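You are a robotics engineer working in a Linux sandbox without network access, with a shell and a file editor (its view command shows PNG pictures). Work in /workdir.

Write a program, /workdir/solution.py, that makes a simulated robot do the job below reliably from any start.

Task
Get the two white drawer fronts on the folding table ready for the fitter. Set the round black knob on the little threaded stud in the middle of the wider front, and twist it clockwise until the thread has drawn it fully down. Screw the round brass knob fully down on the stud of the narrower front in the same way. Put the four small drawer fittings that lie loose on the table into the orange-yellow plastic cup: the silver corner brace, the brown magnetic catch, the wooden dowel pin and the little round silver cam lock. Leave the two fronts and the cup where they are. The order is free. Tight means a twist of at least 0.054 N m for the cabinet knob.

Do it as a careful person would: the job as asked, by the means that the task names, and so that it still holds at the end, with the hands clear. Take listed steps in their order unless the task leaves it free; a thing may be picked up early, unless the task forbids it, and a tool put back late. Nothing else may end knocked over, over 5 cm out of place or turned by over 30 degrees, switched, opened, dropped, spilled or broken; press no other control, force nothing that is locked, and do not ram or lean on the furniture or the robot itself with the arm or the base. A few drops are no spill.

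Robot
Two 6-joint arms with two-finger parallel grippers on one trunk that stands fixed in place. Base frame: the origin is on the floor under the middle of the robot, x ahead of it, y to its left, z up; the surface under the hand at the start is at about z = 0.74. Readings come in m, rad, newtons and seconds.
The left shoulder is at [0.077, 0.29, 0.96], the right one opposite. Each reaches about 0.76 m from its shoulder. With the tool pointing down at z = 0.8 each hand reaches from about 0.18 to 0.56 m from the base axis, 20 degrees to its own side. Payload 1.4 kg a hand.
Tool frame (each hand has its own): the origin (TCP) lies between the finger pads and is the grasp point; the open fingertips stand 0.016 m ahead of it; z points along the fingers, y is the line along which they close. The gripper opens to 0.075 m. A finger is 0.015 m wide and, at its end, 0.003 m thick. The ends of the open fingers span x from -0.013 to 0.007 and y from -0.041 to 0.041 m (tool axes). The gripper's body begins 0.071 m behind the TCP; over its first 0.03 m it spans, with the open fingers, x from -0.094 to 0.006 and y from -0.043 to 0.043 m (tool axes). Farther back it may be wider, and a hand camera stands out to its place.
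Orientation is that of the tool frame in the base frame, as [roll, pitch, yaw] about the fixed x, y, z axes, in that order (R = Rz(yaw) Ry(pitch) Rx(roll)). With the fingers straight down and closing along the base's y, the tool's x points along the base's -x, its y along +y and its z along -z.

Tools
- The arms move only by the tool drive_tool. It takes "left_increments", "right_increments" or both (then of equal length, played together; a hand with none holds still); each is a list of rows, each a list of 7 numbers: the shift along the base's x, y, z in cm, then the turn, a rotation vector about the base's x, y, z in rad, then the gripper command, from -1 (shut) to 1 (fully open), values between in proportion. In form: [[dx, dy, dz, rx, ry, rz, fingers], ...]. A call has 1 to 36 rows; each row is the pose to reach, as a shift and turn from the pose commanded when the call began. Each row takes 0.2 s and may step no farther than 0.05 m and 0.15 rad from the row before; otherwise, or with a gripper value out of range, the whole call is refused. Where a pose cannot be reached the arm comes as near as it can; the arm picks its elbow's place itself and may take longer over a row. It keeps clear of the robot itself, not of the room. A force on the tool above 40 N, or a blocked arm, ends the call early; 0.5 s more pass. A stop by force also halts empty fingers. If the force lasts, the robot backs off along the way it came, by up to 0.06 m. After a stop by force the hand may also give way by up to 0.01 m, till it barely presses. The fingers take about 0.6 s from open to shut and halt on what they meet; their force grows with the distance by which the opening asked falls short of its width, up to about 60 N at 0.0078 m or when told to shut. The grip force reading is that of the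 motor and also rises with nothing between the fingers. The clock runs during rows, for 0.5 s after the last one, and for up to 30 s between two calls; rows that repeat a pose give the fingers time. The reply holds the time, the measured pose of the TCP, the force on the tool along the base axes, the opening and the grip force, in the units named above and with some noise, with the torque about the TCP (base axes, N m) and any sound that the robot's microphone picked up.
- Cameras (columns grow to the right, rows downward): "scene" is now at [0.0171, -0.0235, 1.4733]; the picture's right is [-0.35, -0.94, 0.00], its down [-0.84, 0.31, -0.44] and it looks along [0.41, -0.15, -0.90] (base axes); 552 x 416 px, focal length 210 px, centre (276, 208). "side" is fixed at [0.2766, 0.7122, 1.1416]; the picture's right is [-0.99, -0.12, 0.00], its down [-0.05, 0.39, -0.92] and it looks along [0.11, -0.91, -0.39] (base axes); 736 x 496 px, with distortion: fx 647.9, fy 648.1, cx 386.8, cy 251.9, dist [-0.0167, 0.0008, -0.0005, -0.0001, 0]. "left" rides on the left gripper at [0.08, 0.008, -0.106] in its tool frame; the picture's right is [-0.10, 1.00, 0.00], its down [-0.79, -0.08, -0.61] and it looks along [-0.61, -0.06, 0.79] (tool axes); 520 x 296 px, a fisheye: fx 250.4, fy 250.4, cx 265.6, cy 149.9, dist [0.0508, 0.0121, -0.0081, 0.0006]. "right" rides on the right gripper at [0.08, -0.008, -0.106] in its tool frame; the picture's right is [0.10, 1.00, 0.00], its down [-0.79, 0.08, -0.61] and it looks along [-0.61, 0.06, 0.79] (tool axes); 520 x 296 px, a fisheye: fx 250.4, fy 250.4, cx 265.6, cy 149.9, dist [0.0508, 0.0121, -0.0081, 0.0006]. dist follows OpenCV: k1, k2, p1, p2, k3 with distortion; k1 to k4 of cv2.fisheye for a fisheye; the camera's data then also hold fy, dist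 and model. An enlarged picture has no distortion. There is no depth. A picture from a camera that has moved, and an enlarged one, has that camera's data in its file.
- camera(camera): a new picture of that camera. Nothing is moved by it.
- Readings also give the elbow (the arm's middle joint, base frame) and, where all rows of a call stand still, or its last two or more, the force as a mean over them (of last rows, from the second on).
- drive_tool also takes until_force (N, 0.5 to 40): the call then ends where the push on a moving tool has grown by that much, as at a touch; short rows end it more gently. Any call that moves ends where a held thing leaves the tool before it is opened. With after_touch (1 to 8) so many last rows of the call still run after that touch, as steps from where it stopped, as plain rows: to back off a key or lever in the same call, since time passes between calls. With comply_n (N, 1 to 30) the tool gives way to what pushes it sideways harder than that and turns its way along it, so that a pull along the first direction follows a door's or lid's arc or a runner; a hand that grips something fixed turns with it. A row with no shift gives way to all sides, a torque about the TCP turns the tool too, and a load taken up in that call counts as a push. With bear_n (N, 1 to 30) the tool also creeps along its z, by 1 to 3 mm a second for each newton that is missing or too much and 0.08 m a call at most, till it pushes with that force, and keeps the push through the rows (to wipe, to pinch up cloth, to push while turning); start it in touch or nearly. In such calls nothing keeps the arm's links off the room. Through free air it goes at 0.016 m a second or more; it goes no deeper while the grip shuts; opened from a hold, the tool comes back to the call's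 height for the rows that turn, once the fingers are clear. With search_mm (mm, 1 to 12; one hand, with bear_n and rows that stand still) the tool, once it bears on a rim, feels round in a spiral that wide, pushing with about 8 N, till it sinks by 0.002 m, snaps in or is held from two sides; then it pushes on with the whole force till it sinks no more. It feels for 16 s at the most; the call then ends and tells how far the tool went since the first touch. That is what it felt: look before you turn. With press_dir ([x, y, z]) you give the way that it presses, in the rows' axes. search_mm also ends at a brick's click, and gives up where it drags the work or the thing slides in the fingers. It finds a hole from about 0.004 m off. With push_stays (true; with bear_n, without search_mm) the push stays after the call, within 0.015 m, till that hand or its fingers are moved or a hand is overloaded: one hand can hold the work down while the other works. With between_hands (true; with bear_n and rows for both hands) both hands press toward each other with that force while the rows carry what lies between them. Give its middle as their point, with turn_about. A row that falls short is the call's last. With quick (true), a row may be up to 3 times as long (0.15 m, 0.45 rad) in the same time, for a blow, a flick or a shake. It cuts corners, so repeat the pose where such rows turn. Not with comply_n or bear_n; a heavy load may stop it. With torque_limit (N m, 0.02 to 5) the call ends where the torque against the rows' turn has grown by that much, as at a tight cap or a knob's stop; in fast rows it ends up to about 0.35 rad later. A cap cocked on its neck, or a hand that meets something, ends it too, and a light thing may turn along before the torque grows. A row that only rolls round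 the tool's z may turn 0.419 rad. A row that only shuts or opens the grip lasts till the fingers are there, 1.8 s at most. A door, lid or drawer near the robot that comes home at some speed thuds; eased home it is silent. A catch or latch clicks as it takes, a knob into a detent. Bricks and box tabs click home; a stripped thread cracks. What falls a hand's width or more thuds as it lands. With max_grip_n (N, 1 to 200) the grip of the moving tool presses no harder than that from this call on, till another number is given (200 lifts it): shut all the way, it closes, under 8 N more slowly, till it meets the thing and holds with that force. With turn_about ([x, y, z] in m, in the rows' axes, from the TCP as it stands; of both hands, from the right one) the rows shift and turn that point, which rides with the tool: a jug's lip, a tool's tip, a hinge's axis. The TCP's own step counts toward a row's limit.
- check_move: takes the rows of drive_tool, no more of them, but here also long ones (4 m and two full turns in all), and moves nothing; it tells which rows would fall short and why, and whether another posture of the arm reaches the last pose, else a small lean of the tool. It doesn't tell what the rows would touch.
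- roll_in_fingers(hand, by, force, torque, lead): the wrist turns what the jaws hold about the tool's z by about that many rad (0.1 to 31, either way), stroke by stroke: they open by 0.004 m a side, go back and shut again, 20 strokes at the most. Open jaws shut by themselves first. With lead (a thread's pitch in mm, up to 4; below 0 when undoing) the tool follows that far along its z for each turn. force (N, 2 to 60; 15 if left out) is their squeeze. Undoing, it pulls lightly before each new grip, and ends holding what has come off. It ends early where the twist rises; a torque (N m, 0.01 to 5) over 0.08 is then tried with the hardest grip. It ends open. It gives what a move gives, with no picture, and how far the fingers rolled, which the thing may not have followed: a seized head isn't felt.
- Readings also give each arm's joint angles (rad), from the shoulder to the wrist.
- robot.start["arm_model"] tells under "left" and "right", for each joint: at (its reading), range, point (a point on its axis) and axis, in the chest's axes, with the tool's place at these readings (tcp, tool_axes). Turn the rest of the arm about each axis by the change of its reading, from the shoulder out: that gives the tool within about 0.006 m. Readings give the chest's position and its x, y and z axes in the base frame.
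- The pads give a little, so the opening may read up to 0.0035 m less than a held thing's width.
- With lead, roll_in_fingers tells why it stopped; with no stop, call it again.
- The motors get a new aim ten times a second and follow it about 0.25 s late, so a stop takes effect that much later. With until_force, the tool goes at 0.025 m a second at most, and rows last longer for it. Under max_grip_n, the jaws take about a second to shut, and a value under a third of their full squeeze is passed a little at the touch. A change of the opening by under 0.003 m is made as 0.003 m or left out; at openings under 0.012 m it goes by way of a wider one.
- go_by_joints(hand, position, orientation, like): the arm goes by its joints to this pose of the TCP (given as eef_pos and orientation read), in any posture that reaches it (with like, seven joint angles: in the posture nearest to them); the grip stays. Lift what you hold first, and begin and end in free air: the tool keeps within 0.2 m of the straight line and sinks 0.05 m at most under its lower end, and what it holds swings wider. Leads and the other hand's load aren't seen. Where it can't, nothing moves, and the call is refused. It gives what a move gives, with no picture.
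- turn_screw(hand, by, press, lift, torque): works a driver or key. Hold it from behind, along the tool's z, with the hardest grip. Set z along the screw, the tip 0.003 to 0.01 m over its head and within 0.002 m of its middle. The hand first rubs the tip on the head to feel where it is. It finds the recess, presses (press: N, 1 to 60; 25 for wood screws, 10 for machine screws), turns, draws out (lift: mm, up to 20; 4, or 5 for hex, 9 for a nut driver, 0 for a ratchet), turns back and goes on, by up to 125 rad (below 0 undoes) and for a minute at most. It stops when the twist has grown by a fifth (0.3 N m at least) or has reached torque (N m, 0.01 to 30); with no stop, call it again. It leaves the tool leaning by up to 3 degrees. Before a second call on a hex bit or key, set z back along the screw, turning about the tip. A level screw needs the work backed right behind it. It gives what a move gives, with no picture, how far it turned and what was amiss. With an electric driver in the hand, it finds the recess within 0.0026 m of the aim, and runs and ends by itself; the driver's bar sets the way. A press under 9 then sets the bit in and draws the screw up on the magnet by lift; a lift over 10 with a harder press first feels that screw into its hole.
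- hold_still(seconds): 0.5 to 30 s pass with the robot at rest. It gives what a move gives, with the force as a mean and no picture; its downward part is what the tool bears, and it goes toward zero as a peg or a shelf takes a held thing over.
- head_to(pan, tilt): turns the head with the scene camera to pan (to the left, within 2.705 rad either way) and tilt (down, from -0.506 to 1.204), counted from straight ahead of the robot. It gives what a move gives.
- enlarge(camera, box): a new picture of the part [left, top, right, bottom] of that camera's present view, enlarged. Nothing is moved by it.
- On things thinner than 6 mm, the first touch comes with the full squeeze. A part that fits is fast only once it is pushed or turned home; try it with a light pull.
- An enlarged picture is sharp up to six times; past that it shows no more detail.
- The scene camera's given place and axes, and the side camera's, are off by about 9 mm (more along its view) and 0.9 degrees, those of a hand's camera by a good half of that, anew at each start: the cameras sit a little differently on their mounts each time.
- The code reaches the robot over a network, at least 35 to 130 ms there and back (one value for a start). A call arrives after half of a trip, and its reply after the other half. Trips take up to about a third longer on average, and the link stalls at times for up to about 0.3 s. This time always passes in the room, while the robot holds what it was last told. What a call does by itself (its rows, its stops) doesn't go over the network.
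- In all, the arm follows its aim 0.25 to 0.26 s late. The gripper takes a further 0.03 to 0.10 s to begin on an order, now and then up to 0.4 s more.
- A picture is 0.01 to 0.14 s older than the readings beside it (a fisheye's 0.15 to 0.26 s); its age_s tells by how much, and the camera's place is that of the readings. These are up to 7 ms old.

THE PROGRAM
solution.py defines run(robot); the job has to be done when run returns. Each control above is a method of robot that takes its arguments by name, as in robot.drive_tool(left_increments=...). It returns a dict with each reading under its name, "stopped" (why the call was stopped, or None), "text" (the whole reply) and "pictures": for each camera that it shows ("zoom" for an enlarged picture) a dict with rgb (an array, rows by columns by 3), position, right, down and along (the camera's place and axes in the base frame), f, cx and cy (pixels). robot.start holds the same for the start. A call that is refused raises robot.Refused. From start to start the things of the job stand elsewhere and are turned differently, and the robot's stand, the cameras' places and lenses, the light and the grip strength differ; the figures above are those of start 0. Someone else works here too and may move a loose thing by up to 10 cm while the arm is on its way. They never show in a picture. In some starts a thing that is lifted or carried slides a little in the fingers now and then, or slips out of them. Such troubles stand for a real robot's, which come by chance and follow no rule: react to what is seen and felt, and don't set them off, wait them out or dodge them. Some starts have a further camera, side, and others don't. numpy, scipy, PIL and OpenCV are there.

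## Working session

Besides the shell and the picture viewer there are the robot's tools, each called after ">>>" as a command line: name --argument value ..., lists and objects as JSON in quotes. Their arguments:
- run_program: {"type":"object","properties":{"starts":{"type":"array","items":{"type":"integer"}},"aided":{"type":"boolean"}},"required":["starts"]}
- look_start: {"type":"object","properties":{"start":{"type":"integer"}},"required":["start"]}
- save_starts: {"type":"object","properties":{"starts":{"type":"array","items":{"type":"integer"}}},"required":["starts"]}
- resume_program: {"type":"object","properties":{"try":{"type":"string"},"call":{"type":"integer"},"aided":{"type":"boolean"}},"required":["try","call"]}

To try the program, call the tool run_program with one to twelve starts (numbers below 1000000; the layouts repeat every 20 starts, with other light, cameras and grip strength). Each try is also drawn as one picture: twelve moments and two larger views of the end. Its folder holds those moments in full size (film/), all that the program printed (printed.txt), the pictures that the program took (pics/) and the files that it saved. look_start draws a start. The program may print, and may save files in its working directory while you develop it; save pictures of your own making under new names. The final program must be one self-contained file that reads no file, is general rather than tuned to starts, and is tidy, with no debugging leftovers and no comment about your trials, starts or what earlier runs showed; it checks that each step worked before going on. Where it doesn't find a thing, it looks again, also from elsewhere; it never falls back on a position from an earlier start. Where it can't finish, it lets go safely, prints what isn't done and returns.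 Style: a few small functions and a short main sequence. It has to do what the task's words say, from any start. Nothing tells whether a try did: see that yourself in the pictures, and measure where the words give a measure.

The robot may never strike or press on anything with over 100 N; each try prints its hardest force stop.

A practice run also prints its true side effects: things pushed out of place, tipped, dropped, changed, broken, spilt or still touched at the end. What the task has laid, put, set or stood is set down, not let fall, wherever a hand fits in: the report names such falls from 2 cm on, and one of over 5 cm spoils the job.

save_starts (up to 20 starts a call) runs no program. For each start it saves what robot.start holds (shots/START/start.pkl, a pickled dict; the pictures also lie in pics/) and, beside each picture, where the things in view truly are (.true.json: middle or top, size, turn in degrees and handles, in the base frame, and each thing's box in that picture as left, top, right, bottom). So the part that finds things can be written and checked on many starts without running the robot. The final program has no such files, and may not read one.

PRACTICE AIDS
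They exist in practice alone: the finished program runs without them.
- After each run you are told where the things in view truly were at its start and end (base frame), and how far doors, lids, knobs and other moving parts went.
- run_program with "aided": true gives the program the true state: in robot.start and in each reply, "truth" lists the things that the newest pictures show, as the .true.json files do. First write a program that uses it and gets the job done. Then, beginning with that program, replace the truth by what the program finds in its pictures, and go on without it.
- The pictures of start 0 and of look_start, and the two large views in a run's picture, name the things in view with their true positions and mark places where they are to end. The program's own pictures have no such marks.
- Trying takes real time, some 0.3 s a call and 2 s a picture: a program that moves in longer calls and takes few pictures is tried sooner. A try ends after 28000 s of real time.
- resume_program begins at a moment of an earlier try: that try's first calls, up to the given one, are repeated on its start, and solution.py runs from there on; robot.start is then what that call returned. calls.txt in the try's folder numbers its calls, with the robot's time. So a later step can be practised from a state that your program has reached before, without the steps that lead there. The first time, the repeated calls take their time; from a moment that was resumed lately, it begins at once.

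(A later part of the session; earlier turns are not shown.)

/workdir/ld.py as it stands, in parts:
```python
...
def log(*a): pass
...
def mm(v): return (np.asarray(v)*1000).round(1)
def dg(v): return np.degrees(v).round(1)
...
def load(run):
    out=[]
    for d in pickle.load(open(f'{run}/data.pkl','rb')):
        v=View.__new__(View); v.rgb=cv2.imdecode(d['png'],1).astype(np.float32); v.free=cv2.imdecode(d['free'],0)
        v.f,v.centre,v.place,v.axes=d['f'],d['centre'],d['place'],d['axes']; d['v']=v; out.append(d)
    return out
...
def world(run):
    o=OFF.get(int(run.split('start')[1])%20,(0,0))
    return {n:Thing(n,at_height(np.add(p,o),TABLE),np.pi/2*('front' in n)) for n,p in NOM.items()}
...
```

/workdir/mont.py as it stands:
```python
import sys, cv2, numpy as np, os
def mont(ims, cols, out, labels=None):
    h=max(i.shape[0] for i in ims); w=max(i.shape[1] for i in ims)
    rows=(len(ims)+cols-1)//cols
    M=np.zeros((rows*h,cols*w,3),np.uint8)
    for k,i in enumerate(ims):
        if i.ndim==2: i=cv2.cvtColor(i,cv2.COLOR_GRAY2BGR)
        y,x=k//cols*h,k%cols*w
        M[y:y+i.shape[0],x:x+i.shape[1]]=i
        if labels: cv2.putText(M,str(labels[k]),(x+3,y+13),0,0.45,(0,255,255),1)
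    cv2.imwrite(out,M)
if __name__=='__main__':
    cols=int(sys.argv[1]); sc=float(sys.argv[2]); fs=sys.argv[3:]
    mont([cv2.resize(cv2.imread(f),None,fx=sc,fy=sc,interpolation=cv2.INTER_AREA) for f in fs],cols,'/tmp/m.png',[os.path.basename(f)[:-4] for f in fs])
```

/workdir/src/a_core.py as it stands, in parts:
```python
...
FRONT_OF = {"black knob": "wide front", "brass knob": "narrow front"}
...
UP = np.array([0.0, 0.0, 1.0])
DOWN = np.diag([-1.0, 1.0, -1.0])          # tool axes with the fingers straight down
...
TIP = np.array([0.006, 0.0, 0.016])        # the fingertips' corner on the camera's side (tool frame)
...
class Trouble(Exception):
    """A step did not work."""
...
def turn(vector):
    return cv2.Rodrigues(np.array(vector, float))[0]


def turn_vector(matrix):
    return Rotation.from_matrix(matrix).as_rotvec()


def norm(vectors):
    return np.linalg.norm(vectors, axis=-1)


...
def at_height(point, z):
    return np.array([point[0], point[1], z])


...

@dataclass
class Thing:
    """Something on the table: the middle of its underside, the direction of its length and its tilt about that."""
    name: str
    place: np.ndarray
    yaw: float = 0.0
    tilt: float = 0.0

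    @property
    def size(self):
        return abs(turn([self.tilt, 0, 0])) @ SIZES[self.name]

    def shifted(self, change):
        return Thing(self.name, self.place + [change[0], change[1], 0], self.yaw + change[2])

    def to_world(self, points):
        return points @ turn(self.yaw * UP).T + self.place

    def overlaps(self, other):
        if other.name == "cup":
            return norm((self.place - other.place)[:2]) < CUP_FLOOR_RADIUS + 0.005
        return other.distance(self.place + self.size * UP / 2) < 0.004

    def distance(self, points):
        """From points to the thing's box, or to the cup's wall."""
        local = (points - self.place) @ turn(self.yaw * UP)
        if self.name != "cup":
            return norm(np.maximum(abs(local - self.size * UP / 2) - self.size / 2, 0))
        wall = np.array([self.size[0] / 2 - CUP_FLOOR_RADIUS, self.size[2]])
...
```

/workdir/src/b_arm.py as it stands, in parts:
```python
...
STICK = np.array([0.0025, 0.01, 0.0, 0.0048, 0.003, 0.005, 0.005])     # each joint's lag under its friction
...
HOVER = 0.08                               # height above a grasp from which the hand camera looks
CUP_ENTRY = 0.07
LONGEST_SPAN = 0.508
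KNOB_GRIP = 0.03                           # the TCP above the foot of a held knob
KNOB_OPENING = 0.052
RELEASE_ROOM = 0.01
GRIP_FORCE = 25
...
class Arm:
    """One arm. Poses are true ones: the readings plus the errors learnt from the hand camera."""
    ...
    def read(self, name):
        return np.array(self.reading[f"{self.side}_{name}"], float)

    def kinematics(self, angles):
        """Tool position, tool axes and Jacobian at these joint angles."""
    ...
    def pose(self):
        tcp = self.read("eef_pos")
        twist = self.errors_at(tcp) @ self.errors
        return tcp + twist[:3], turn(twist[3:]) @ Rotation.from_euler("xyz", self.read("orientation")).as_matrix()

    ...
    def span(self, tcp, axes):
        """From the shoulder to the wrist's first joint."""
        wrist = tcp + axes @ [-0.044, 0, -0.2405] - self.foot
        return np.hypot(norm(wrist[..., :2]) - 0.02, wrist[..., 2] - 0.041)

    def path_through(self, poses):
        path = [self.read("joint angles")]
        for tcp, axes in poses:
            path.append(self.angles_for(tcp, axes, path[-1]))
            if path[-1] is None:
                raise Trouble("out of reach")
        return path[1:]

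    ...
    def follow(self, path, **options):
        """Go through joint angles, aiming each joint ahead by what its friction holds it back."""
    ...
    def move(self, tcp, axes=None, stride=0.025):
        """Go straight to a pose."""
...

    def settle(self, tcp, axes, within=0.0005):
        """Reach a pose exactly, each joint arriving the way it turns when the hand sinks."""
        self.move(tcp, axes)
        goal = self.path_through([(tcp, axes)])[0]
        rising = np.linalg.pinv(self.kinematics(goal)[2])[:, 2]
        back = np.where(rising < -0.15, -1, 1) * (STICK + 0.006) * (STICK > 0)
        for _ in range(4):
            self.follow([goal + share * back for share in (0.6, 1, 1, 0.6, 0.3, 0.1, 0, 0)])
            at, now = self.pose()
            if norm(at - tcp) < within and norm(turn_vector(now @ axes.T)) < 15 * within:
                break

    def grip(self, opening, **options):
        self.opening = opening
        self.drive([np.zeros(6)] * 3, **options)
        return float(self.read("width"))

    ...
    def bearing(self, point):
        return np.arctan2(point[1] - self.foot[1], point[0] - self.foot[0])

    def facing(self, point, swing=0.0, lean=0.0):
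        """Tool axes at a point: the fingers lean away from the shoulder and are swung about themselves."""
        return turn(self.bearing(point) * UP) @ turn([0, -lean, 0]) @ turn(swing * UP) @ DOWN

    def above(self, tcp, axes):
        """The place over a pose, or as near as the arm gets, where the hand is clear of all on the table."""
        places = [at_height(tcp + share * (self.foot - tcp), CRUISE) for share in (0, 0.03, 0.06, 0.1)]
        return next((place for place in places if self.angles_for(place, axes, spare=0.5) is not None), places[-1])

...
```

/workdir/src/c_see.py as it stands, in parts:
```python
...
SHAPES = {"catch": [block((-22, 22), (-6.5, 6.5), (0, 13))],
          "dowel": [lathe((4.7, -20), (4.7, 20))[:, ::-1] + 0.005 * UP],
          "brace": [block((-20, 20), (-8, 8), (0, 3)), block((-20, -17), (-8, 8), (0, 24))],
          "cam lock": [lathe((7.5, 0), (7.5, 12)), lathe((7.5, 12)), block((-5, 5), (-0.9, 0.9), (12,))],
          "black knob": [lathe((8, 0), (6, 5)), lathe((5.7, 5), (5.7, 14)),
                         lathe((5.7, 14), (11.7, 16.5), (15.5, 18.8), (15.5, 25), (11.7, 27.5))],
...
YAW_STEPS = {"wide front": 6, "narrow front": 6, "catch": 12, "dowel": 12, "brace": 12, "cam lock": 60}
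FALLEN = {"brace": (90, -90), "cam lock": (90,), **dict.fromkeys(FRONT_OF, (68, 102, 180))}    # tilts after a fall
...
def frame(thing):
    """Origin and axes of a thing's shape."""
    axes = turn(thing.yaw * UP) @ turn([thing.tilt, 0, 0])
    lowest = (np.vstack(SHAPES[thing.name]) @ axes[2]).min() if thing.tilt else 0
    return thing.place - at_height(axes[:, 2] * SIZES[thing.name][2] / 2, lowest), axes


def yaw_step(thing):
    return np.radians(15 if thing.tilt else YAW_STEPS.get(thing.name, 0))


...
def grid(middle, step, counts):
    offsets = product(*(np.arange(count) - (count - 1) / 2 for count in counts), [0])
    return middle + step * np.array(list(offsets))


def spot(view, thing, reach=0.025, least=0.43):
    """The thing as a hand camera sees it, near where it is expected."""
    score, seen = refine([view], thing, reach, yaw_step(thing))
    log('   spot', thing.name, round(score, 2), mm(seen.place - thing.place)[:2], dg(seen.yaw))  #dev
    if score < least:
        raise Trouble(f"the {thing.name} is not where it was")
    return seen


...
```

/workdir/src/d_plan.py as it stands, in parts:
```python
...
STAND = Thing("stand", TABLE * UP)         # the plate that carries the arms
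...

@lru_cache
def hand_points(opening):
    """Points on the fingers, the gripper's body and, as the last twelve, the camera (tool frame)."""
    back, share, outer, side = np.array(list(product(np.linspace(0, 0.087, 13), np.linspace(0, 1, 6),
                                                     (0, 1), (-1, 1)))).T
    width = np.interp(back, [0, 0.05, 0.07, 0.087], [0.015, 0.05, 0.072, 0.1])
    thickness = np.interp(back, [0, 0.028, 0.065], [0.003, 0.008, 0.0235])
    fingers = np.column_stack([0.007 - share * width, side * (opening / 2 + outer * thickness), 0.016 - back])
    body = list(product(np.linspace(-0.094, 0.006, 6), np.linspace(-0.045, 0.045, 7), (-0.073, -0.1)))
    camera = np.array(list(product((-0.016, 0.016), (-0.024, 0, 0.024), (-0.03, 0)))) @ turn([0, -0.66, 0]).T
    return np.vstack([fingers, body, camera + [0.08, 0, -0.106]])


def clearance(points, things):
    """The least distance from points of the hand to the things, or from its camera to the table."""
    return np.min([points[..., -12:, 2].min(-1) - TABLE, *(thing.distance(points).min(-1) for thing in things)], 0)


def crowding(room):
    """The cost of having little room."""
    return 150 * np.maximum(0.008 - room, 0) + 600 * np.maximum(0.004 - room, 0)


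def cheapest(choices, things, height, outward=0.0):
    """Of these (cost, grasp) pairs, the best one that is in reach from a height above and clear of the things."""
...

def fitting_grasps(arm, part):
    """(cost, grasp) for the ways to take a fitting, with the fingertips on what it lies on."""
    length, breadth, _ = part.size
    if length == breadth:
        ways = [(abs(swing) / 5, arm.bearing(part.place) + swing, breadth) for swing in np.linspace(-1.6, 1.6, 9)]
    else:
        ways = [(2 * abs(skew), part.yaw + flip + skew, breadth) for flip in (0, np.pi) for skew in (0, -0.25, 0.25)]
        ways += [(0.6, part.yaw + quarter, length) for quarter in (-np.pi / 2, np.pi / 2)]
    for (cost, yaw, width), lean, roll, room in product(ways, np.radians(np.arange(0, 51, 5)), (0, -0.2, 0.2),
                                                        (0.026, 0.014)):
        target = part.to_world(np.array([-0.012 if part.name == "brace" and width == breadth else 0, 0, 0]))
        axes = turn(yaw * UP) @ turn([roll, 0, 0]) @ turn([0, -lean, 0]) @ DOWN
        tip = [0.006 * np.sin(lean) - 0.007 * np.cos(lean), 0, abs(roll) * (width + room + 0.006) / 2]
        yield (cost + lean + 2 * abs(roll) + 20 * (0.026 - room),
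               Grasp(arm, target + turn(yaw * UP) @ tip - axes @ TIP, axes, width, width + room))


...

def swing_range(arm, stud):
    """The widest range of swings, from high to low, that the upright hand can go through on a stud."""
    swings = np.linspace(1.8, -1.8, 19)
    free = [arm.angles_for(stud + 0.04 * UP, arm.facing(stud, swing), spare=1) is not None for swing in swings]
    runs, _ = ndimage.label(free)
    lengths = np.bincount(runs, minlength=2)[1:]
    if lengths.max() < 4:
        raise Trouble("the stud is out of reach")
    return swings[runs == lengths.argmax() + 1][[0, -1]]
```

```bash
cd /workdir && python3 - <<'EOF'
import re
def sub(p,a,b,n=1):
    s=open(p).read()
    assert s.count(a)>=1,(p,a)
    assert n!=1 or s.count(a)==1,(p,a,s.count(a))
    open(p,'w').write(s.replace(a,b))
def between(p,a,b,new):
    s=open(p).read(); i=s.index(a); j=s.index(b,i); open(p,'w').write(s[:i]+new+s[j:])

# ---- arm
between('src/b_arm.py','    def settle(','    def grip(','''    def settle(self, tcp, axes, within=0.0006):
        """Reach a pose closely, each joint arriving the way it turns when the hand sinks.

        Where the joints stick is partly chance, so it tries again and again, and gets less choosy."""
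        self.move(tcp, axes)
        goal = self.path_through([(tcp, axes)])[0]
        rising = np.linalg.pinv(self.kinematics(goal)[2])[:, 2]
        back = np.where(rising < -0.15, -1, 1) * (STICK + 0.006) * (STICK > 0)
        for tries in range(9):
            aim = self.read("joint angles") + (goal - self.path_through([self.pose()])[0]) * (0.6 if tries else 1)
            self.follow([aim + share * back for share in (0.6, 1, 1, 0.6, 0.3, 0.1, 0, 0)])
            at, now = self.pose()
            if max(norm((at - tcp) * [1, 1, 0.4]), norm(turn_vector(now @ axes.T)) / 15) < within * (1 + tries / 4):
                break
        log('    settled', tries + 1, mm(at - tcp), mm(turn_vector(now @ axes.T)))  #dev

''')
sub('src/b_arm.py','LONGEST_SPAN = 0.508\n','LONGEST_SPAN = 0.508\nLEANS = (-0.7, 0.9)                        # within these the gripper and its camera stay clear of the table\n')
sub('src/b_arm.py','''    def above(self''','''    def above(self''')

# ---- see
sub('src/c_see.py','return np.radians(15 if thing.tilt else YAW_STEPS.get(thing.name, 0))','return np.radians(15 if thing.tilt % np.pi else YAW_STEPS.get(thing.name, 0))')
sub('src/c_see.py','''    if score < least:
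        raise Trouble(f"the {thing.name} is not where it was")''','''    if score < least or norm(seen.place - thing.place) > 0.035:
        raise Trouble(f"the {thing.name} is not where it was")''')

# ---- plan
between('src/d_plan.py','@dataclass\nclass Grasp','@lru_cache','''@dataclass
class Grasp:
    """A pose of an arm's TCP at a thing, the thing's width between the fingers and their opening round it."""
    arm: Arm
    thing: Thing
    tcp: np.ndarray
    axes: np.ndarray
    width: float
    opening: float

    def adjust_to(self, seen):
        """Go along with the thing to where it is seen."""
        turning = turn((seen.yaw - self.thing.yaw) * UP * (not seen.round))
        self.tcp = seen.place + turning @ (self.tcp - self.thing.place)
        self.thing, self.axes = seen, turning @ self.axes

    def held(self):
        """Points of the thing (tool frame)."""
        origin, axes = frame(self.thing)
        return (np.vstack(SHAPES[self.thing.name]) @ axes.T + origin - self.tcp) @ self.axes

    def standing_lean(self):
        """How far the hand has to lean for the thing in it to stand upright."""
        upright = frame(self.thing)[1][:, 2] @ self.axes
        return np.arctan2(-upright[0], -upright[2])


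''')
sub('src/d_plan.py','''    camera = np.array(''','''    wrist = list(product((-0.09, 0), (-0.04, 0.04), (-0.14, -0.18, -0.22)))
    camera = np.array(''')
sub('src/d_plan.py','[fingers, body, camera','[fingers, body, wrist, camera')
sub('src/d_plan.py','''the fingers, the gripper's body and, as''','''the fingers, the gripper's body, the wrist and, as''')
between('src/d_plan.py','def fitting_grasps','def swing_range','''def leaning(yaw, lean, roll=0.0):
    return turn(yaw * UP) @ turn([roll, 0, 0]) @ turn([0, -lean, 0]) @ DOWN


def fitting_grasps(arm, part):
    """(cost, grasp) for the ways to take a fitting, with the fingertips on what it lies on."""
    length, breadth, _ = part.size
    corner = np.array([-0.012 - 0.003 * abs(part.tilt), -0.009 * np.sin(part.tilt), 0]) * (part.name == "brace")
    if part.round:
        ways = [(abs(swing) / 5, arm.bearing(part.place) + swing, breadth) for swing in np.linspace(-1.6, 1.6, 9)]
    else:
        ways = [(2 * abs(skew), part.yaw + flip + skew, breadth) for flip in (0, np.pi) for skew in (0, -0.25, 0.25)]
        ways += [(0.6, part.yaw + quarter, length) for quarter in (-np.pi / 2, np.pi / 2)]
    for (cost, yaw, width), lean, roll, room in product(ways, np.radians(np.arange(0, 51, 5)), (0, -0.2, 0.2),
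                                                        (0.026, 0.014)):
        target, axes = part.to_world(corner * [width == breadth, width == length, 0]), leaning(yaw, lean, roll)
        tip = [0.006 * np.sin(lean) - 0.007 * np.cos(lean), 0, abs(roll) * (width + room + 0.006) / 2]
        yield (cost + lean + 2 * abs(roll) + 20 * (0.026 - room),
               Grasp(arm, part, target + turn(yaw * UP) @ tip - axes @ TIP, axes, width, width + room))


def screwing_grasps(arm, knob):
    """(cost, grasp) for the ways to take a standing knob by its head, on the tool's axis."""
    for swing, room in product(np.linspace(-1.8, 1.8, 13), (0.028, 0.014)):
        yield (abs(swing) / 3 + 20 * (0.028 - room),
               Grasp(arm, knob, knob.place + KNOB_GRIP * UP, arm.facing(knob.place, swing), KNOB_WIDTH, KNOB_WIDTH + room))


def fetching_grasps(arm, knob):
    """(cost, grasp) for the ways to take a fallen or far knob by its head, so as to stand it up elsewhere."""
    origin, knob_axes = frame(knob)
    head = origin + 0.022 * knob_axes[:, 2]
    quarters = np.arange(0, 4, 0.5) if knob.round else (1, 3)
    for quarter, lean, room in product(quarters, np.linspace(*LEANS, 17)[1:], (0.026, 0.014)):
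        axes = leaning(knob.yaw + quarter * np.pi / 2, lean)
        height = -min((axes @ corner)[2] for corner in (TIP, TIP - [0.014, 0, 0]))
        tcp = head + axes[:, 2] * (knob.place[2] + height - head[2]) / axes[2, 2]
        grasp = Grasp(arm, knob, tcp, axes, KNOB_WIDTH, KNOB_WIDTH + room)
        needed = grasp.standing_lean()
        yield abs(lean) / 2 + 5 * abs(needed - np.clip(needed, *LEANS)) + 20 * (0.026 - room), grasp


def plan_grasp(arms, grasps, thing, goal, things):
    """The best grasp of a thing that is to be carried to a goal."""
    choices = []
    for arm in arms:
        far = 2 * norm(thing.place - arm.foot) + 10 * max(norm((goal - arm.foot)[:2]) - 0.62, 0)
        choices += [(cost + far, grasp) for cost, grasp in grasps(arm, thing)]
    return cheapest(choices, obstacles(thing, things), HOVER, 0.008)


def plan_release(grasp, cup, fronts):
    """The pose that brings a held fitting low into the cup, clear of its wall."""
    arm, held, choices = grasp.arm, grasp.held(), []
    hand = np.vstack([held, hand_points(grasp.width + RELEASE_ROOM)])
    spots = np.vstack([grid(np.array([0, 0, z]), 0.007, (9, 9)) for z in (0.008, 0.012, 0.017, 0.023, 0.029, 0.034)])
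    spots = spots[norm(spots[:, :2]) < 0.03]
    for swing, lean in product(np.linspace(-0.9, 0.9, 7), np.radians(np.arange(8, 61, 4))):
        axes = arm.facing(cup.place, swing, lean)
        points = hand @ axes.T
        tcps = cup.place + spots - underside(held @ axes.T)
        near = np.maximum(arm.span(tcps, axes), arm.span(tcps + CUP_ENTRY * UP, axes)) < LONGEST_SPAN
        if near.any():
            tcps, lifts = tcps[near], spots[near, 2]
            room = clearance(tcps[:, None] + points, [cup, *fronts])
            costs = 2 * crowding(room) + 20 * lifts + 80 * np.maximum(lifts - 0.017, 0) + 3 * norm(spots[near, :2])
            choices.append((costs.min() + (lean + abs(swing) / 2) / 3,
                            replace(grasp, tcp=tcps[costs.argmin()], axes=axes)))
    return cheapest(choices, [], CUP_ENTRY)


def plan_standing(grasp, front, screwer, things):
    """The pose that stands a held knob on its front, near the screwing arm, or else turns it part of the way."""
    needed, choices = grasp.standing_lean(), []
    spots = front.to_world(np.array(list(product((-0.45, -0.3, 0.3, 0.45), (-0.2, 0.2), [1]))) * front.size * [0.85, 1, 1])
    for spot, swing, share in product(spots, np.linspace(-1.8, 1.8, 9), (1, 0.8, 0.5)):
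        lean = share * np.clip(needed, *LEANS)
        axes = leaning(grasp.arm.bearing(spot) + swing, lean)
        cost = 5 * abs(needed - lean) + abs(swing) / 3 + 20 * max(norm((spot - screwer.foot)[:2]) - 0.42, 0)
        choices.append((cost, replace(grasp, thing=Thing(grasp.thing.name, spot, 0.0, abs(needed - lean)),
                                      tcp=spot - underside(grasp.held() @ axes.T), axes=axes)))
    return cheapest(choices, obstacles(grasp.thing, things), HOVER)


''')
sub('src/d_plan.py','''def crowding(room):''','''def obstacles(thing, things):
    """All but a thing itself and what it rests on."""
    return [STAND, *(other for other in things.values() if other.name != thing.name and other.distance(thing.place) > 1e-4)]


def underside(points):
    return at_height((points.min(0) + points.max(0)) / 2, points[:, 2].min())


def crowding(room):''')
sub('src/a_core.py','''    def shifted(self, change):''','''    @property
    def round(self):
        return np.isclose(*self.size[:2])

    def shifted(self, change):''')
sub('src/b_arm.py','KNOB_OPENING = 0.052\n','KNOB_WIDTH, KNOB_OPENING = 0.032, 0.052\n')
EOF
cat > t_fetch.py <<'EOF'
from ld import *
import time,types,sys,collections
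r=types.SimpleNamespace(start=pickle.load(open('shots/0/start.pkl','rb'))); arms=[Arm(r,'left'),Arm(r,'right')]
rng=np.random.default_rng(int(sys.argv[1])); N=0; C=collections.defaultdict(list); t0=time.time()
while N<int(sys.argv[2]):
    st=rng.integers(20); W=world(f'start{st}'); n=rng.choice(list(FRONT_OF)); a=rng.uniform(0,7); tilt=rng.choice([68,68,68,102,180])
    k=W[n]=Thing(n,W[n].place+rng.uniform(0,.13)*np.array([np.cos(a),np.sin(a),0]),rng.uniform(0,7),np.radians(tilt))
    pts=np.vstack(SHAPES[n])@frame(k)[1].T+frame(k)[0]
    if any(o is not k and o.distance(pts).min()<.001 for o in W.values()) or k.place[0]<.17: continue
    N+=1; fr=W[FRONT_OF[n]]; scr=min(arms,key=lambda a:norm(fr.place-a.foot))
    try:
        g=plan_grasp(arms,fetching_grasps,k,fr.place,W); c=clearance(g.tcp+hand_points(g.opening)@g.axes.T,obstacles(k,W))
        p=plan_standing(g,fr,scr,W); c2=clearance(p.tcp+hand_points(g.opening)@p.axes.T,obstacles(k,W))
        res=dg(p.thing.tilt); C[tilt].append(res)
        if res>(15 if tilt<170 else 100) or min(c,c2)<.004: print(st,n,tilt,mm(k.place)[:2],dg(k.yaw),g.arm.side,'lean',dg(np.arctan2(-g.axes[2,0],-g.axes[2,2])),'needed',dg(g.standing_lean()),'res',res,'clr',mm(c),mm(c2),'d',mm(norm((p.thing.place-scr.foot)[:2])))
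    except Trouble as e: print(st,n,tilt,mm(k.place)[:2],dg(k.yaw),e)
for k,v in C.items(): print(k,len(v),np.percentile(v,[25,50,75,90]))
print(time.time()-t0)
EOF
python3 t_fetch.py 0 120
```

```text
0 brass knob 102 [307.5 185.7] 217.2 left lean 22.9 needed -79.1 res 39.0 clr 5.5 5.8 d 391.7
1 black knob 68 [304.1 -47.1] 269.0 right lean 5.7 needed -62.3 res 22.2 clr 14.2 6.7 d 375.3
0 brass knob 102 [250.4  34.2] 400.0 right lean 40.1 needed -61.9 res 21.8 clr 11.0 6.3 d 413.8
6 brass knob 102 [269.8  90.9] 333.9 right lean 45.8 needed -56.2 res 16.1 clr 13.4 5.6 d 413.8
12 black knob 102 [358.1  63.3] 23.5 right lean 40.1 needed -61.9 res 21.8 clr 11.0 6.3 d 424.2
8 black knob 68 [ 224.4 -128.8] 294.6 right lean -17.2 needed -85.2 res 45.1 clr 8.9 5.4 d 385.4
15 brass knob 102 [334.5  83.6] 292.4 left lean 45.8 needed -56.2 res 16.1 clr 7.9 5.6 d 376.6
0 brass knob 180 [317.3  83.3] 31.5 right lean -22.9 needed 157.1 res 105.5 clr 8.0 8.6 d 391.7
6 black knob 102 [304.2 -78.9] 108.2 right lean -22.9 needed 79.1 res 27.5 clr 0.0 9.2 d 385.4
14 brass knob 102 [334.3  46.5] 35.7 right lean 40.1 needed -61.9 res 21.8 clr 11.0 6.3 d 493.7
3 black knob 102 [ 204.2 -105.3] 316.7 left lean -17.2 needed 84.8 res 33.2 clr 0.0 8.6 d 385.4
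12 brass knob 68 [414.9 108.9] 130.6 left lean -17.2 needed 50.8 res 0.0 clr 0.0 7.8 d 417.8
13 black knob 102 [ 355.8 -180.6] 167.4 right lean -34.4 needed 67.6 res 16.1 clr 0.0 9.4 d 400.0
4 black knob 68 [ 357.3 -162.5] 0.1 right lean -17.2 needed 50.8 res 0.0 clr 0.0 7.8 d 382.6
13 brass knob 68 [209.9 -14.5] 191.0 right lean -17.2 needed 50.8 res 0.0 clr 0.0 7.8 d 391.4
5 brass knob 68 [278.8 -36.2] 234.0 right lean -0.0 needed 68.0 res 16.4 clr 7.1 8.1 d 391.7
16 black knob 68 [ 239.6 -271.3] 331.3 right lean -5.7 needed -73.7 res 33.6 clr 1.6 6.2 d 274.3
19 black knob 68 [ 250.3 -248.4] 236.0 left lean 34.4 needed -33.6 res 0.0 clr 0.0 5.2 d 304.0
11 black knob 102 [412.5  43.4] 223.3 right lean -22.9 needed 79.1 res 27.5 clr 5.5 9.2 d 424.2
8 brass knob 102 [268.2  70.6] 98.8 left lean -28.6 needed 73.4 res 21.8 clr 8.6 9.5 d 413.8
1 black knob 102 [310.2 -64.8] 125.4 left lean 40.1 needed -61.9 res 21.8 clr 11.0 6.3 d 449.8
19 black knob 68 [ 189.8 -200.7] 300.3 right lean -11.5 needed -79.5 res 39.4 clr 1.9 6.0 d 274.3
7 black knob 102 [ 273.9 -210. ] 141.5 out of reach
10 brass knob 68 [263.7  51.6] 235.2 left lean -0.0 needed -68.0 res 27.9 clr 7.9 6.1 d 389.5
16 brass knob 180 [ 258.1 -141.7] 230.4 right lean 51.6 needed -128.4 res 88.3 clr 0.0 9.4 d 424.9
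3 black knob 68 [ 215.6 -168.4] 305.0 right lean -17.2 needed -85.2 res 45.1 clr 8.9 5.4 d 385.4
10 brass knob 68 [252.2 -20.8] 246.3 right lean -11.5 needed -79.5 res 39.4 clr 11.0 6.0 d 423.1
13 brass knob 68 [368.5  43.6] 66.1 left lean -11.5 needed 56.5 res 5.0 clr 0.0 8.2 d 391.4
0 black knob 102 [ 258.8 -122.3] 47.2 right lean 34.4 needed -67.6 res 27.5 clr 22.3 6.6 d 385.4
19 brass knob 102 [228.2 -25.3] 221.0 right lean -34.4 needed 67.6 res 16.1 clr 0.0 9.4 d 366.3
16 black knob 68 [ 198.  -158.5] 231.4 right lean -17.2 needed 50.8 res 0.0 clr 0.0 7.8 d 365.0
5 brass knob 68 [204.2 130.4] 271.0 left lean -17.2 needed -85.2 res 45.1 clr 8.9 5.4 d 391.7
8 black knob 68 [ 289.1 -160. ] 400.9 right lean 28.6 needed -39.4 res 0.0 clr 2.5 5.7 d 385.4
5 black knob 68 [ 247.1 -110.9] 312.8 right lean -5.7 needed -73.7 res 33.6 clr 5.2 6.2 d 385.4
0 brass knob 68 [223.8 141.9] 289.7 left lean -34.4 needed 33.6 res 0.0 clr 0.0 6.9 d 413.8
10 brass knob 68 [233.4 117.7] 227.9 left lean -17.2 needed -85.2 res 45.1 clr 12.0 5.4 d 389.5
8 black knob 102 [238.8   7.7] 108.5 left lean 28.6 needed -73.4 res 33.2 clr 11.3 6.4 d 380.2
11 brass knob 102 [291.9  43.7] 68.2 left lean -22.9 needed 79.1 res 27.5 clr 12.0 9.2 d 417.8
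11 black knob 68 [409.3 -78.8] 189.8 right lean -17.2 needed 50.8 res 0.0 clr 0.0 7.8 d 424.2
8 brass knob 68 [192.5  97.4] 266.4 right lean -17.2 needed 50.8 res 0.0 clr 0.0 7.8 d 391.7
2 brass knob 68 [271.5  65.1] 268.4 right lean -0.0 needed 68.0 res 16.4 clr 9.3 8.1 d 391.7
18 black knob 68 [221.5 -92.5] 284.2 left lean -17.2 needed 50.8 res 0.0 clr 0.0 7.8 d 317.7
13 black knob 102 [225.4 -77.8] 301.4 left lean -34.4 needed 67.6 res 16.1 clr 0.0 9.4 d 366.5
0 black knob 68 [293.1 -93.3] 97.0 left lean 5.7 needed -62.3 res 22.2 clr 13.3 6.7 d 380.2
0 black knob 102 [ 218.3 -131.1] 89.3 right lean -28.6 needed 73.4 res 21.8 clr 16.0 9.5 d 385.4
8 black knob 102 [ 253.4 -103.1] 146.8 right lean -28.6 needed 73.4 res 21.8 clr 6.7 9.5 d 385.4
8 black knob 102 [262.7 -45.9] 385.9 right lean 40.1 needed -61.9 res 21.8 clr 11.0 6.3 d 385.4
9 black knob 68 [ 215.3 -155.1] 344.3 right lean -0.0 needed -68.0 res 27.9 clr 5.3 6.1 d 385.4
5 brass knob 102 [286.5  74.9] 207.3 left lean 34.4 needed -67.6 res 27.5 clr 20.2 6.6 d 391.7
7 black knob 102 [ 300.2 -210.9] 309.9 right lean 17.2 needed -84.8 res 44.7 clr 1.6 4.9 d 389.8
5 black knob 102 [ 286.6 -106.3] 299.8 left lean -5.7 needed 96.3 res 44.7 clr 7.6 6.4 d 317.7
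68 75 [ 0.    0.    5.   31.32]
180 21 [94.1 94.1 99.8 99.8]
102 23 [21.8  21.8  27.5  37.84]
15.226449251174927
```

```bash
cd /workdir && cat > ed.py <<'EOF'
def sub(p,a,b,n=1):
    p='/workdir/src/'+p; s=open(p).read()
    assert s.count(a)==n,(p,a,s.count(a))
    open(p,'w').write(s.replace(a,b))
def between(p,a,b,new):
    p='/workdir/src/'+p; s=open(p).read(); i=s.index(a); j=s.index(b,i) if b else len(s); open(p,'w').write(s[:i]+new+s[j:])
EOF
python3 - <<'EOF'
from ed import *
between('d_plan.py','    def standing_lean(self):','@lru_cache','''    def landings(self):
        """(cost, lean, tilt) for the leans of the hand in which the knob in it stands or lies at rest."""
        upright = frame(self.thing)[1][:, 2] @ self.axes
        standing = np.arctan2(-upright[0], -upright[2])
        for tilt in np.sign(standing) * np.radians((0, *FALLEN[self.thing.name][:2])):
            lean = np.clip(standing - tilt, *LEANS)
            if abs(standing - tilt - lean) < 0.2:
                yield 1.5 * abs(tilt) + 4 * abs(standing - tilt - lean), lean, tilt


''')
sub('d_plan.py','''        needed = grasp.standing_lean()
        yield abs(lean) / 2 + 5 * abs(needed - np.clip(needed, *LEANS)) + 20 * (0.026 - room), grasp
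''','''        yield min(grasp.landings(), default=[np.inf])[0] + abs(lean) / 2 + 20 * (0.026 - room), grasp
''')
between('d_plan.py','def plan_standing(','def swing_range','''def plan_landing(grasp, front, screwer, things):
    """The pose that puts a fetched knob down on its front, near the screwing arm and upright if it can."""
    spots = front.to_world(np.array(list(product((-0.38, -0.25, 0.25, 0.38), (-0.2, 0.2), [1]))) * front.size)
    choices = []
    for spot, swing, (cost, lean, tilt) in product(spots, np.linspace(-1.8, 1.8, 9), grasp.landings()):
        yaw = grasp.arm.bearing(spot) + swing
        knob, axes = Thing(grasp.thing.name, spot, yaw + np.copysign(np.pi / 2, tilt), abs(tilt)), leaning(yaw, lean)
        cost += abs(swing) / 3 + 20 * max(norm((spot - screwer.foot)[:2]) - 0.42, 0)
        choices.append((cost, replace(grasp, thing=knob, tcp=spot - underside(grasp.held() @ axes.T), axes=axes)))
    return cheapest(choices, obstacles(knob, things), HOVER)


''')
EOF
cat > t_fetch.py <<'EOF'
from ld import *
import time,types,sys,collections
r=types.SimpleNamespace(start=pickle.load(open('shots/0/start.pkl','rb'))); arms=[Arm(r,'left'),Arm(r,'right')]
rng=np.random.default_rng(int(sys.argv[1])); N=0; C=collections.defaultdict(list); t0=time.time()
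while N<int(sys.argv[2]):
    st=rng.integers(20); W=world(f'start{st}'); n=str(rng.choice(list(FRONT_OF))); a=rng.uniform(0,7); tilt=rng.choice([68,68,68,102,180])
    k=W[n]=Thing(n,W[n].place+rng.uniform(0,.14)*np.array([np.cos(a),np.sin(a),0]),rng.uniform(0,7),np.radians(tilt))
    pts=np.vstack(SHAPES[n])@frame(k)[1].T+frame(k)[0]
    if any(o is not k and o.distance(pts).min()<.001 for o in W.values()) or k.place[0]<.17: continue
    N+=1; fr=W[FRONT_OF[n]]; scr=min(arms,key=lambda a:norm(fr.place-a.foot)); out=f'{st} {n} {tilt} {mm(k.place)[:2]} {dg(k.yaw)}:'; cm=1; ok=False
    try:
        for rounds in range(5):
            k=W[n]
            if not k.tilt and norm((k.place-scr.foot)[:2])<0.47: ok=True; break
            g=plan_grasp(arms,fetching_grasps,k,fr.place,W); c=clearance(g.tcp+hand_points(g.opening)@g.axes.T,obstacles(k,W))
            out+=f" | {g.arm.side} {dg(np.arctan2(-g.axes[2,0],-g.axes[2,2]))} clr {mm(c)}"
            p=plan_landing(g,fr,scr,W); c2=clearance(p.tcp+hand_points(g.opening)@p.axes.T,obstacles(p.thing,W)); cm=min(cm,c,c2)
            ax=p.axes@g.axes.T@frame(k)[1][:,2]; assert ax@frame(p.thing)[1][:,2]>np.cos(.21)
            out+=f" -> {dg(np.arctan2(-p.axes[2,0],-p.axes[2,2]))} t{dg(p.thing.tilt)} clr {mm(c2)}"; W[n]=p.thing
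    except Trouble as e: out+=str(e)
    C[tilt].append(rounds if ok else 9)
    if not ok or cm<.003: print('ok ' if ok else 'BAD',out)
for k,v in C.items(): print(k,collections.Counter(v))
print(time.time()-t0)
EOF
python3 t_fetch.py 0 200
```

```text
ok  6 black knob 102 [306.8 -77.3] 108.2: | right -0.0 clr 0.0 -> 34.0 t68.0 clr 61.9 | right -11.5 clr 44.6 -> 51.6 t0.0 clr 29.9
ok  12 brass knob 68 [418.4 107.3] 130.6: | left -17.2 clr 0.0 -> 50.8 t0.0 clr 31.3
ok  13 brass knob 68 [360.6 -13.1] 352.0: | right 28.6 clr 1.2 -> -39.4 t0.0 clr 19.0
ok  13 brass knob 68 [201.4 -17.9] 191.0: | right -17.2 clr 0.0 -> 50.8 t0.0 clr 31.3
ok  16 black knob 68 [ 241.1 -276.8] 331.3: | right -5.7 clr 1.1 -> -5.7 t68.0 clr 57.9 | right 28.6 clr 68.2 -> -39.4 t0.0 clr 117.8
ok  19 black knob 68 [ 252.6 -252.1] 236.0: | left 34.4 clr 0.0 -> -33.6 t0.0 clr 11.5
BAD 11 black knob 102 [415.8  50.6] 223.3: | right -0.0 clr 3.7 -> 34.0 t68.0 clr 62.8 | right -0.0 clr 97.5 -> -0.0 t68.0 clr 97.7 | right -0.0 clr 97.5 -> -0.0 t68.0 clr 97.7 | right -0.0 clr 97.5 -> -0.0 t68.0 clr 97.7 | right -0.0 clr 97.5 -> -0.0 t68.0 clr 97.7
ok  19 black knob 68 [ 187.5 -200.7] 300.3: | right -5.7 clr 0.0 -> -5.7 t68.0 clr 54.4 | right 28.6 clr 68.2 -> -39.4 t0.0 clr 117.8
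ok  7 black knob 102 [ 302.6 -211.8] 309.9: | right -0.0 clr 0.0 -> -34.0 t68.0 clr 111.2 | right -17.2 clr 116.5 -> 50.8 t0.0 clr 31.3
ok  14 brass knob 68 [181.  -10.5] 344.3: | left -17.2 clr 0.0 -> 50.8 t0.0 clr 31.3
ok  8 brass knob 68 [182.4 127.8] 284.5: | left -28.6 clr 0.0 -> 39.4 t0.0 clr 25.8
ok  5 black knob 68 [ 189.8 -115. ] 308.8: | left -17.2 clr 0.0 -> 50.8 t0.0 clr 31.3
ok  19 brass knob 68 [184.7  -3.9] 283.2: | right -17.2 clr 0.0 -> 50.8 t0.0 clr 31.3
ok  7 black knob 68 [ 304.5 -265.9] 328.8: | right 22.9 clr 0.0 -> -40.1 t0.0 clr 62.5
ok  7 black knob 68 [ 185.9 -120.9] 182.2: | right -17.2 clr 0.0 -> 50.8 t0.0 clr 31.3
ok  7 brass knob 68 [173.9  24. ] 276.3: | left -17.2 clr 0.0 -> 50.8 t0.0 clr 31.3
ok  7 brass knob 68 [ 287.9 -157.2] 281.5: | right 22.9 clr 0.0 -> -40.1 t0.0 clr 45.1
BAD 12 black knob 180 [388.1 -45.6] 334.0: | right -28.6 clr 16.5 -> 49.4 t102.0 clr 36.3 | right -0.0 clr 97.3 -> 34.0 t68.0 clr 62.8 | right -0.0 clr 97.5 -> -0.0 t68.0 clr 97.7 | right -0.0 clr 97.5 -> -0.0 t68.0 clr 97.7 | right -0.0 clr 97.5 -> -0.0 t68.0 clr 97.7
ok  10 brass knob 68 [312.4  52.2] 330.6: | left -17.2 clr 2.9 -> 50.8 t0.0 clr 31.3
ok  1 black knob 102 [349.2 -68.3] 344.9: | right 51.6 clr 0.0 -> -40.1 t0.0 clr 116.0
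ok  16 black knob 102 [ 178.  -209.3] 150.1: | right -5.7 clr 0.0 -> 28.3 t68.0 clr 56.7 | right -17.2 clr 41.1 -> 50.8 t0.0 clr 23.2
68 Counter({1: 88, 2: 24})
180 Counter({3: 42, 2: 2, 9: 1})
102 Counter({2: 35, 3: 6, 9: 1, 1: 1})
29.805529594421387
```

```bash
cd /workdir && python3 - <<'EOF'
from ed import *
sub('d_plan.py','cost += abs(swing) / 3 + 20','cost += abs(abs(swing) - 1.35 * bool(tilt)) / 3 + 20')
EOF
python3 t_fetch.py 1 300 | grep -v "^ok"
```

```text
BAD 4 brass knob 180 [341.4  28. ] 127.0: | left -28.6 clr 20.5 -> 49.4 t102.0 clr 36.3 | right 51.6 clr 20.9 -> -40.1 t0.0 clr 16.1 | right -0.0 clr 56.5 -> -0.0 t0.0 clr 59.5 | right -0.0 clr 65.0 -> -0.0 t0.0 clr 59.5 | right -0.0 clr 65.0 -> -0.0 t0.0 clr 59.5
BAD 4 brass knob 180 [338.1  56. ] 41.5: | left -28.6 clr 23.2 -> 49.4 t102.0 clr 36.3 | right 51.6 clr 20.9 -> -40.1 t0.0 clr 16.1 | right -0.0 clr 56.5 -> -0.0 t0.0 clr 59.5 | right -0.0 clr 65.0 -> -0.0 t0.0 clr 59.5 | right -0.0 clr 65.0 -> -0.0 t0.0 clr 59.5
68 Counter({1: 146, 2: 35})
180 Counter({3: 54, 2: 13, 9: 2})
102 Counter({2: 42, 1: 7, 3: 1})
34.65692448616028
```

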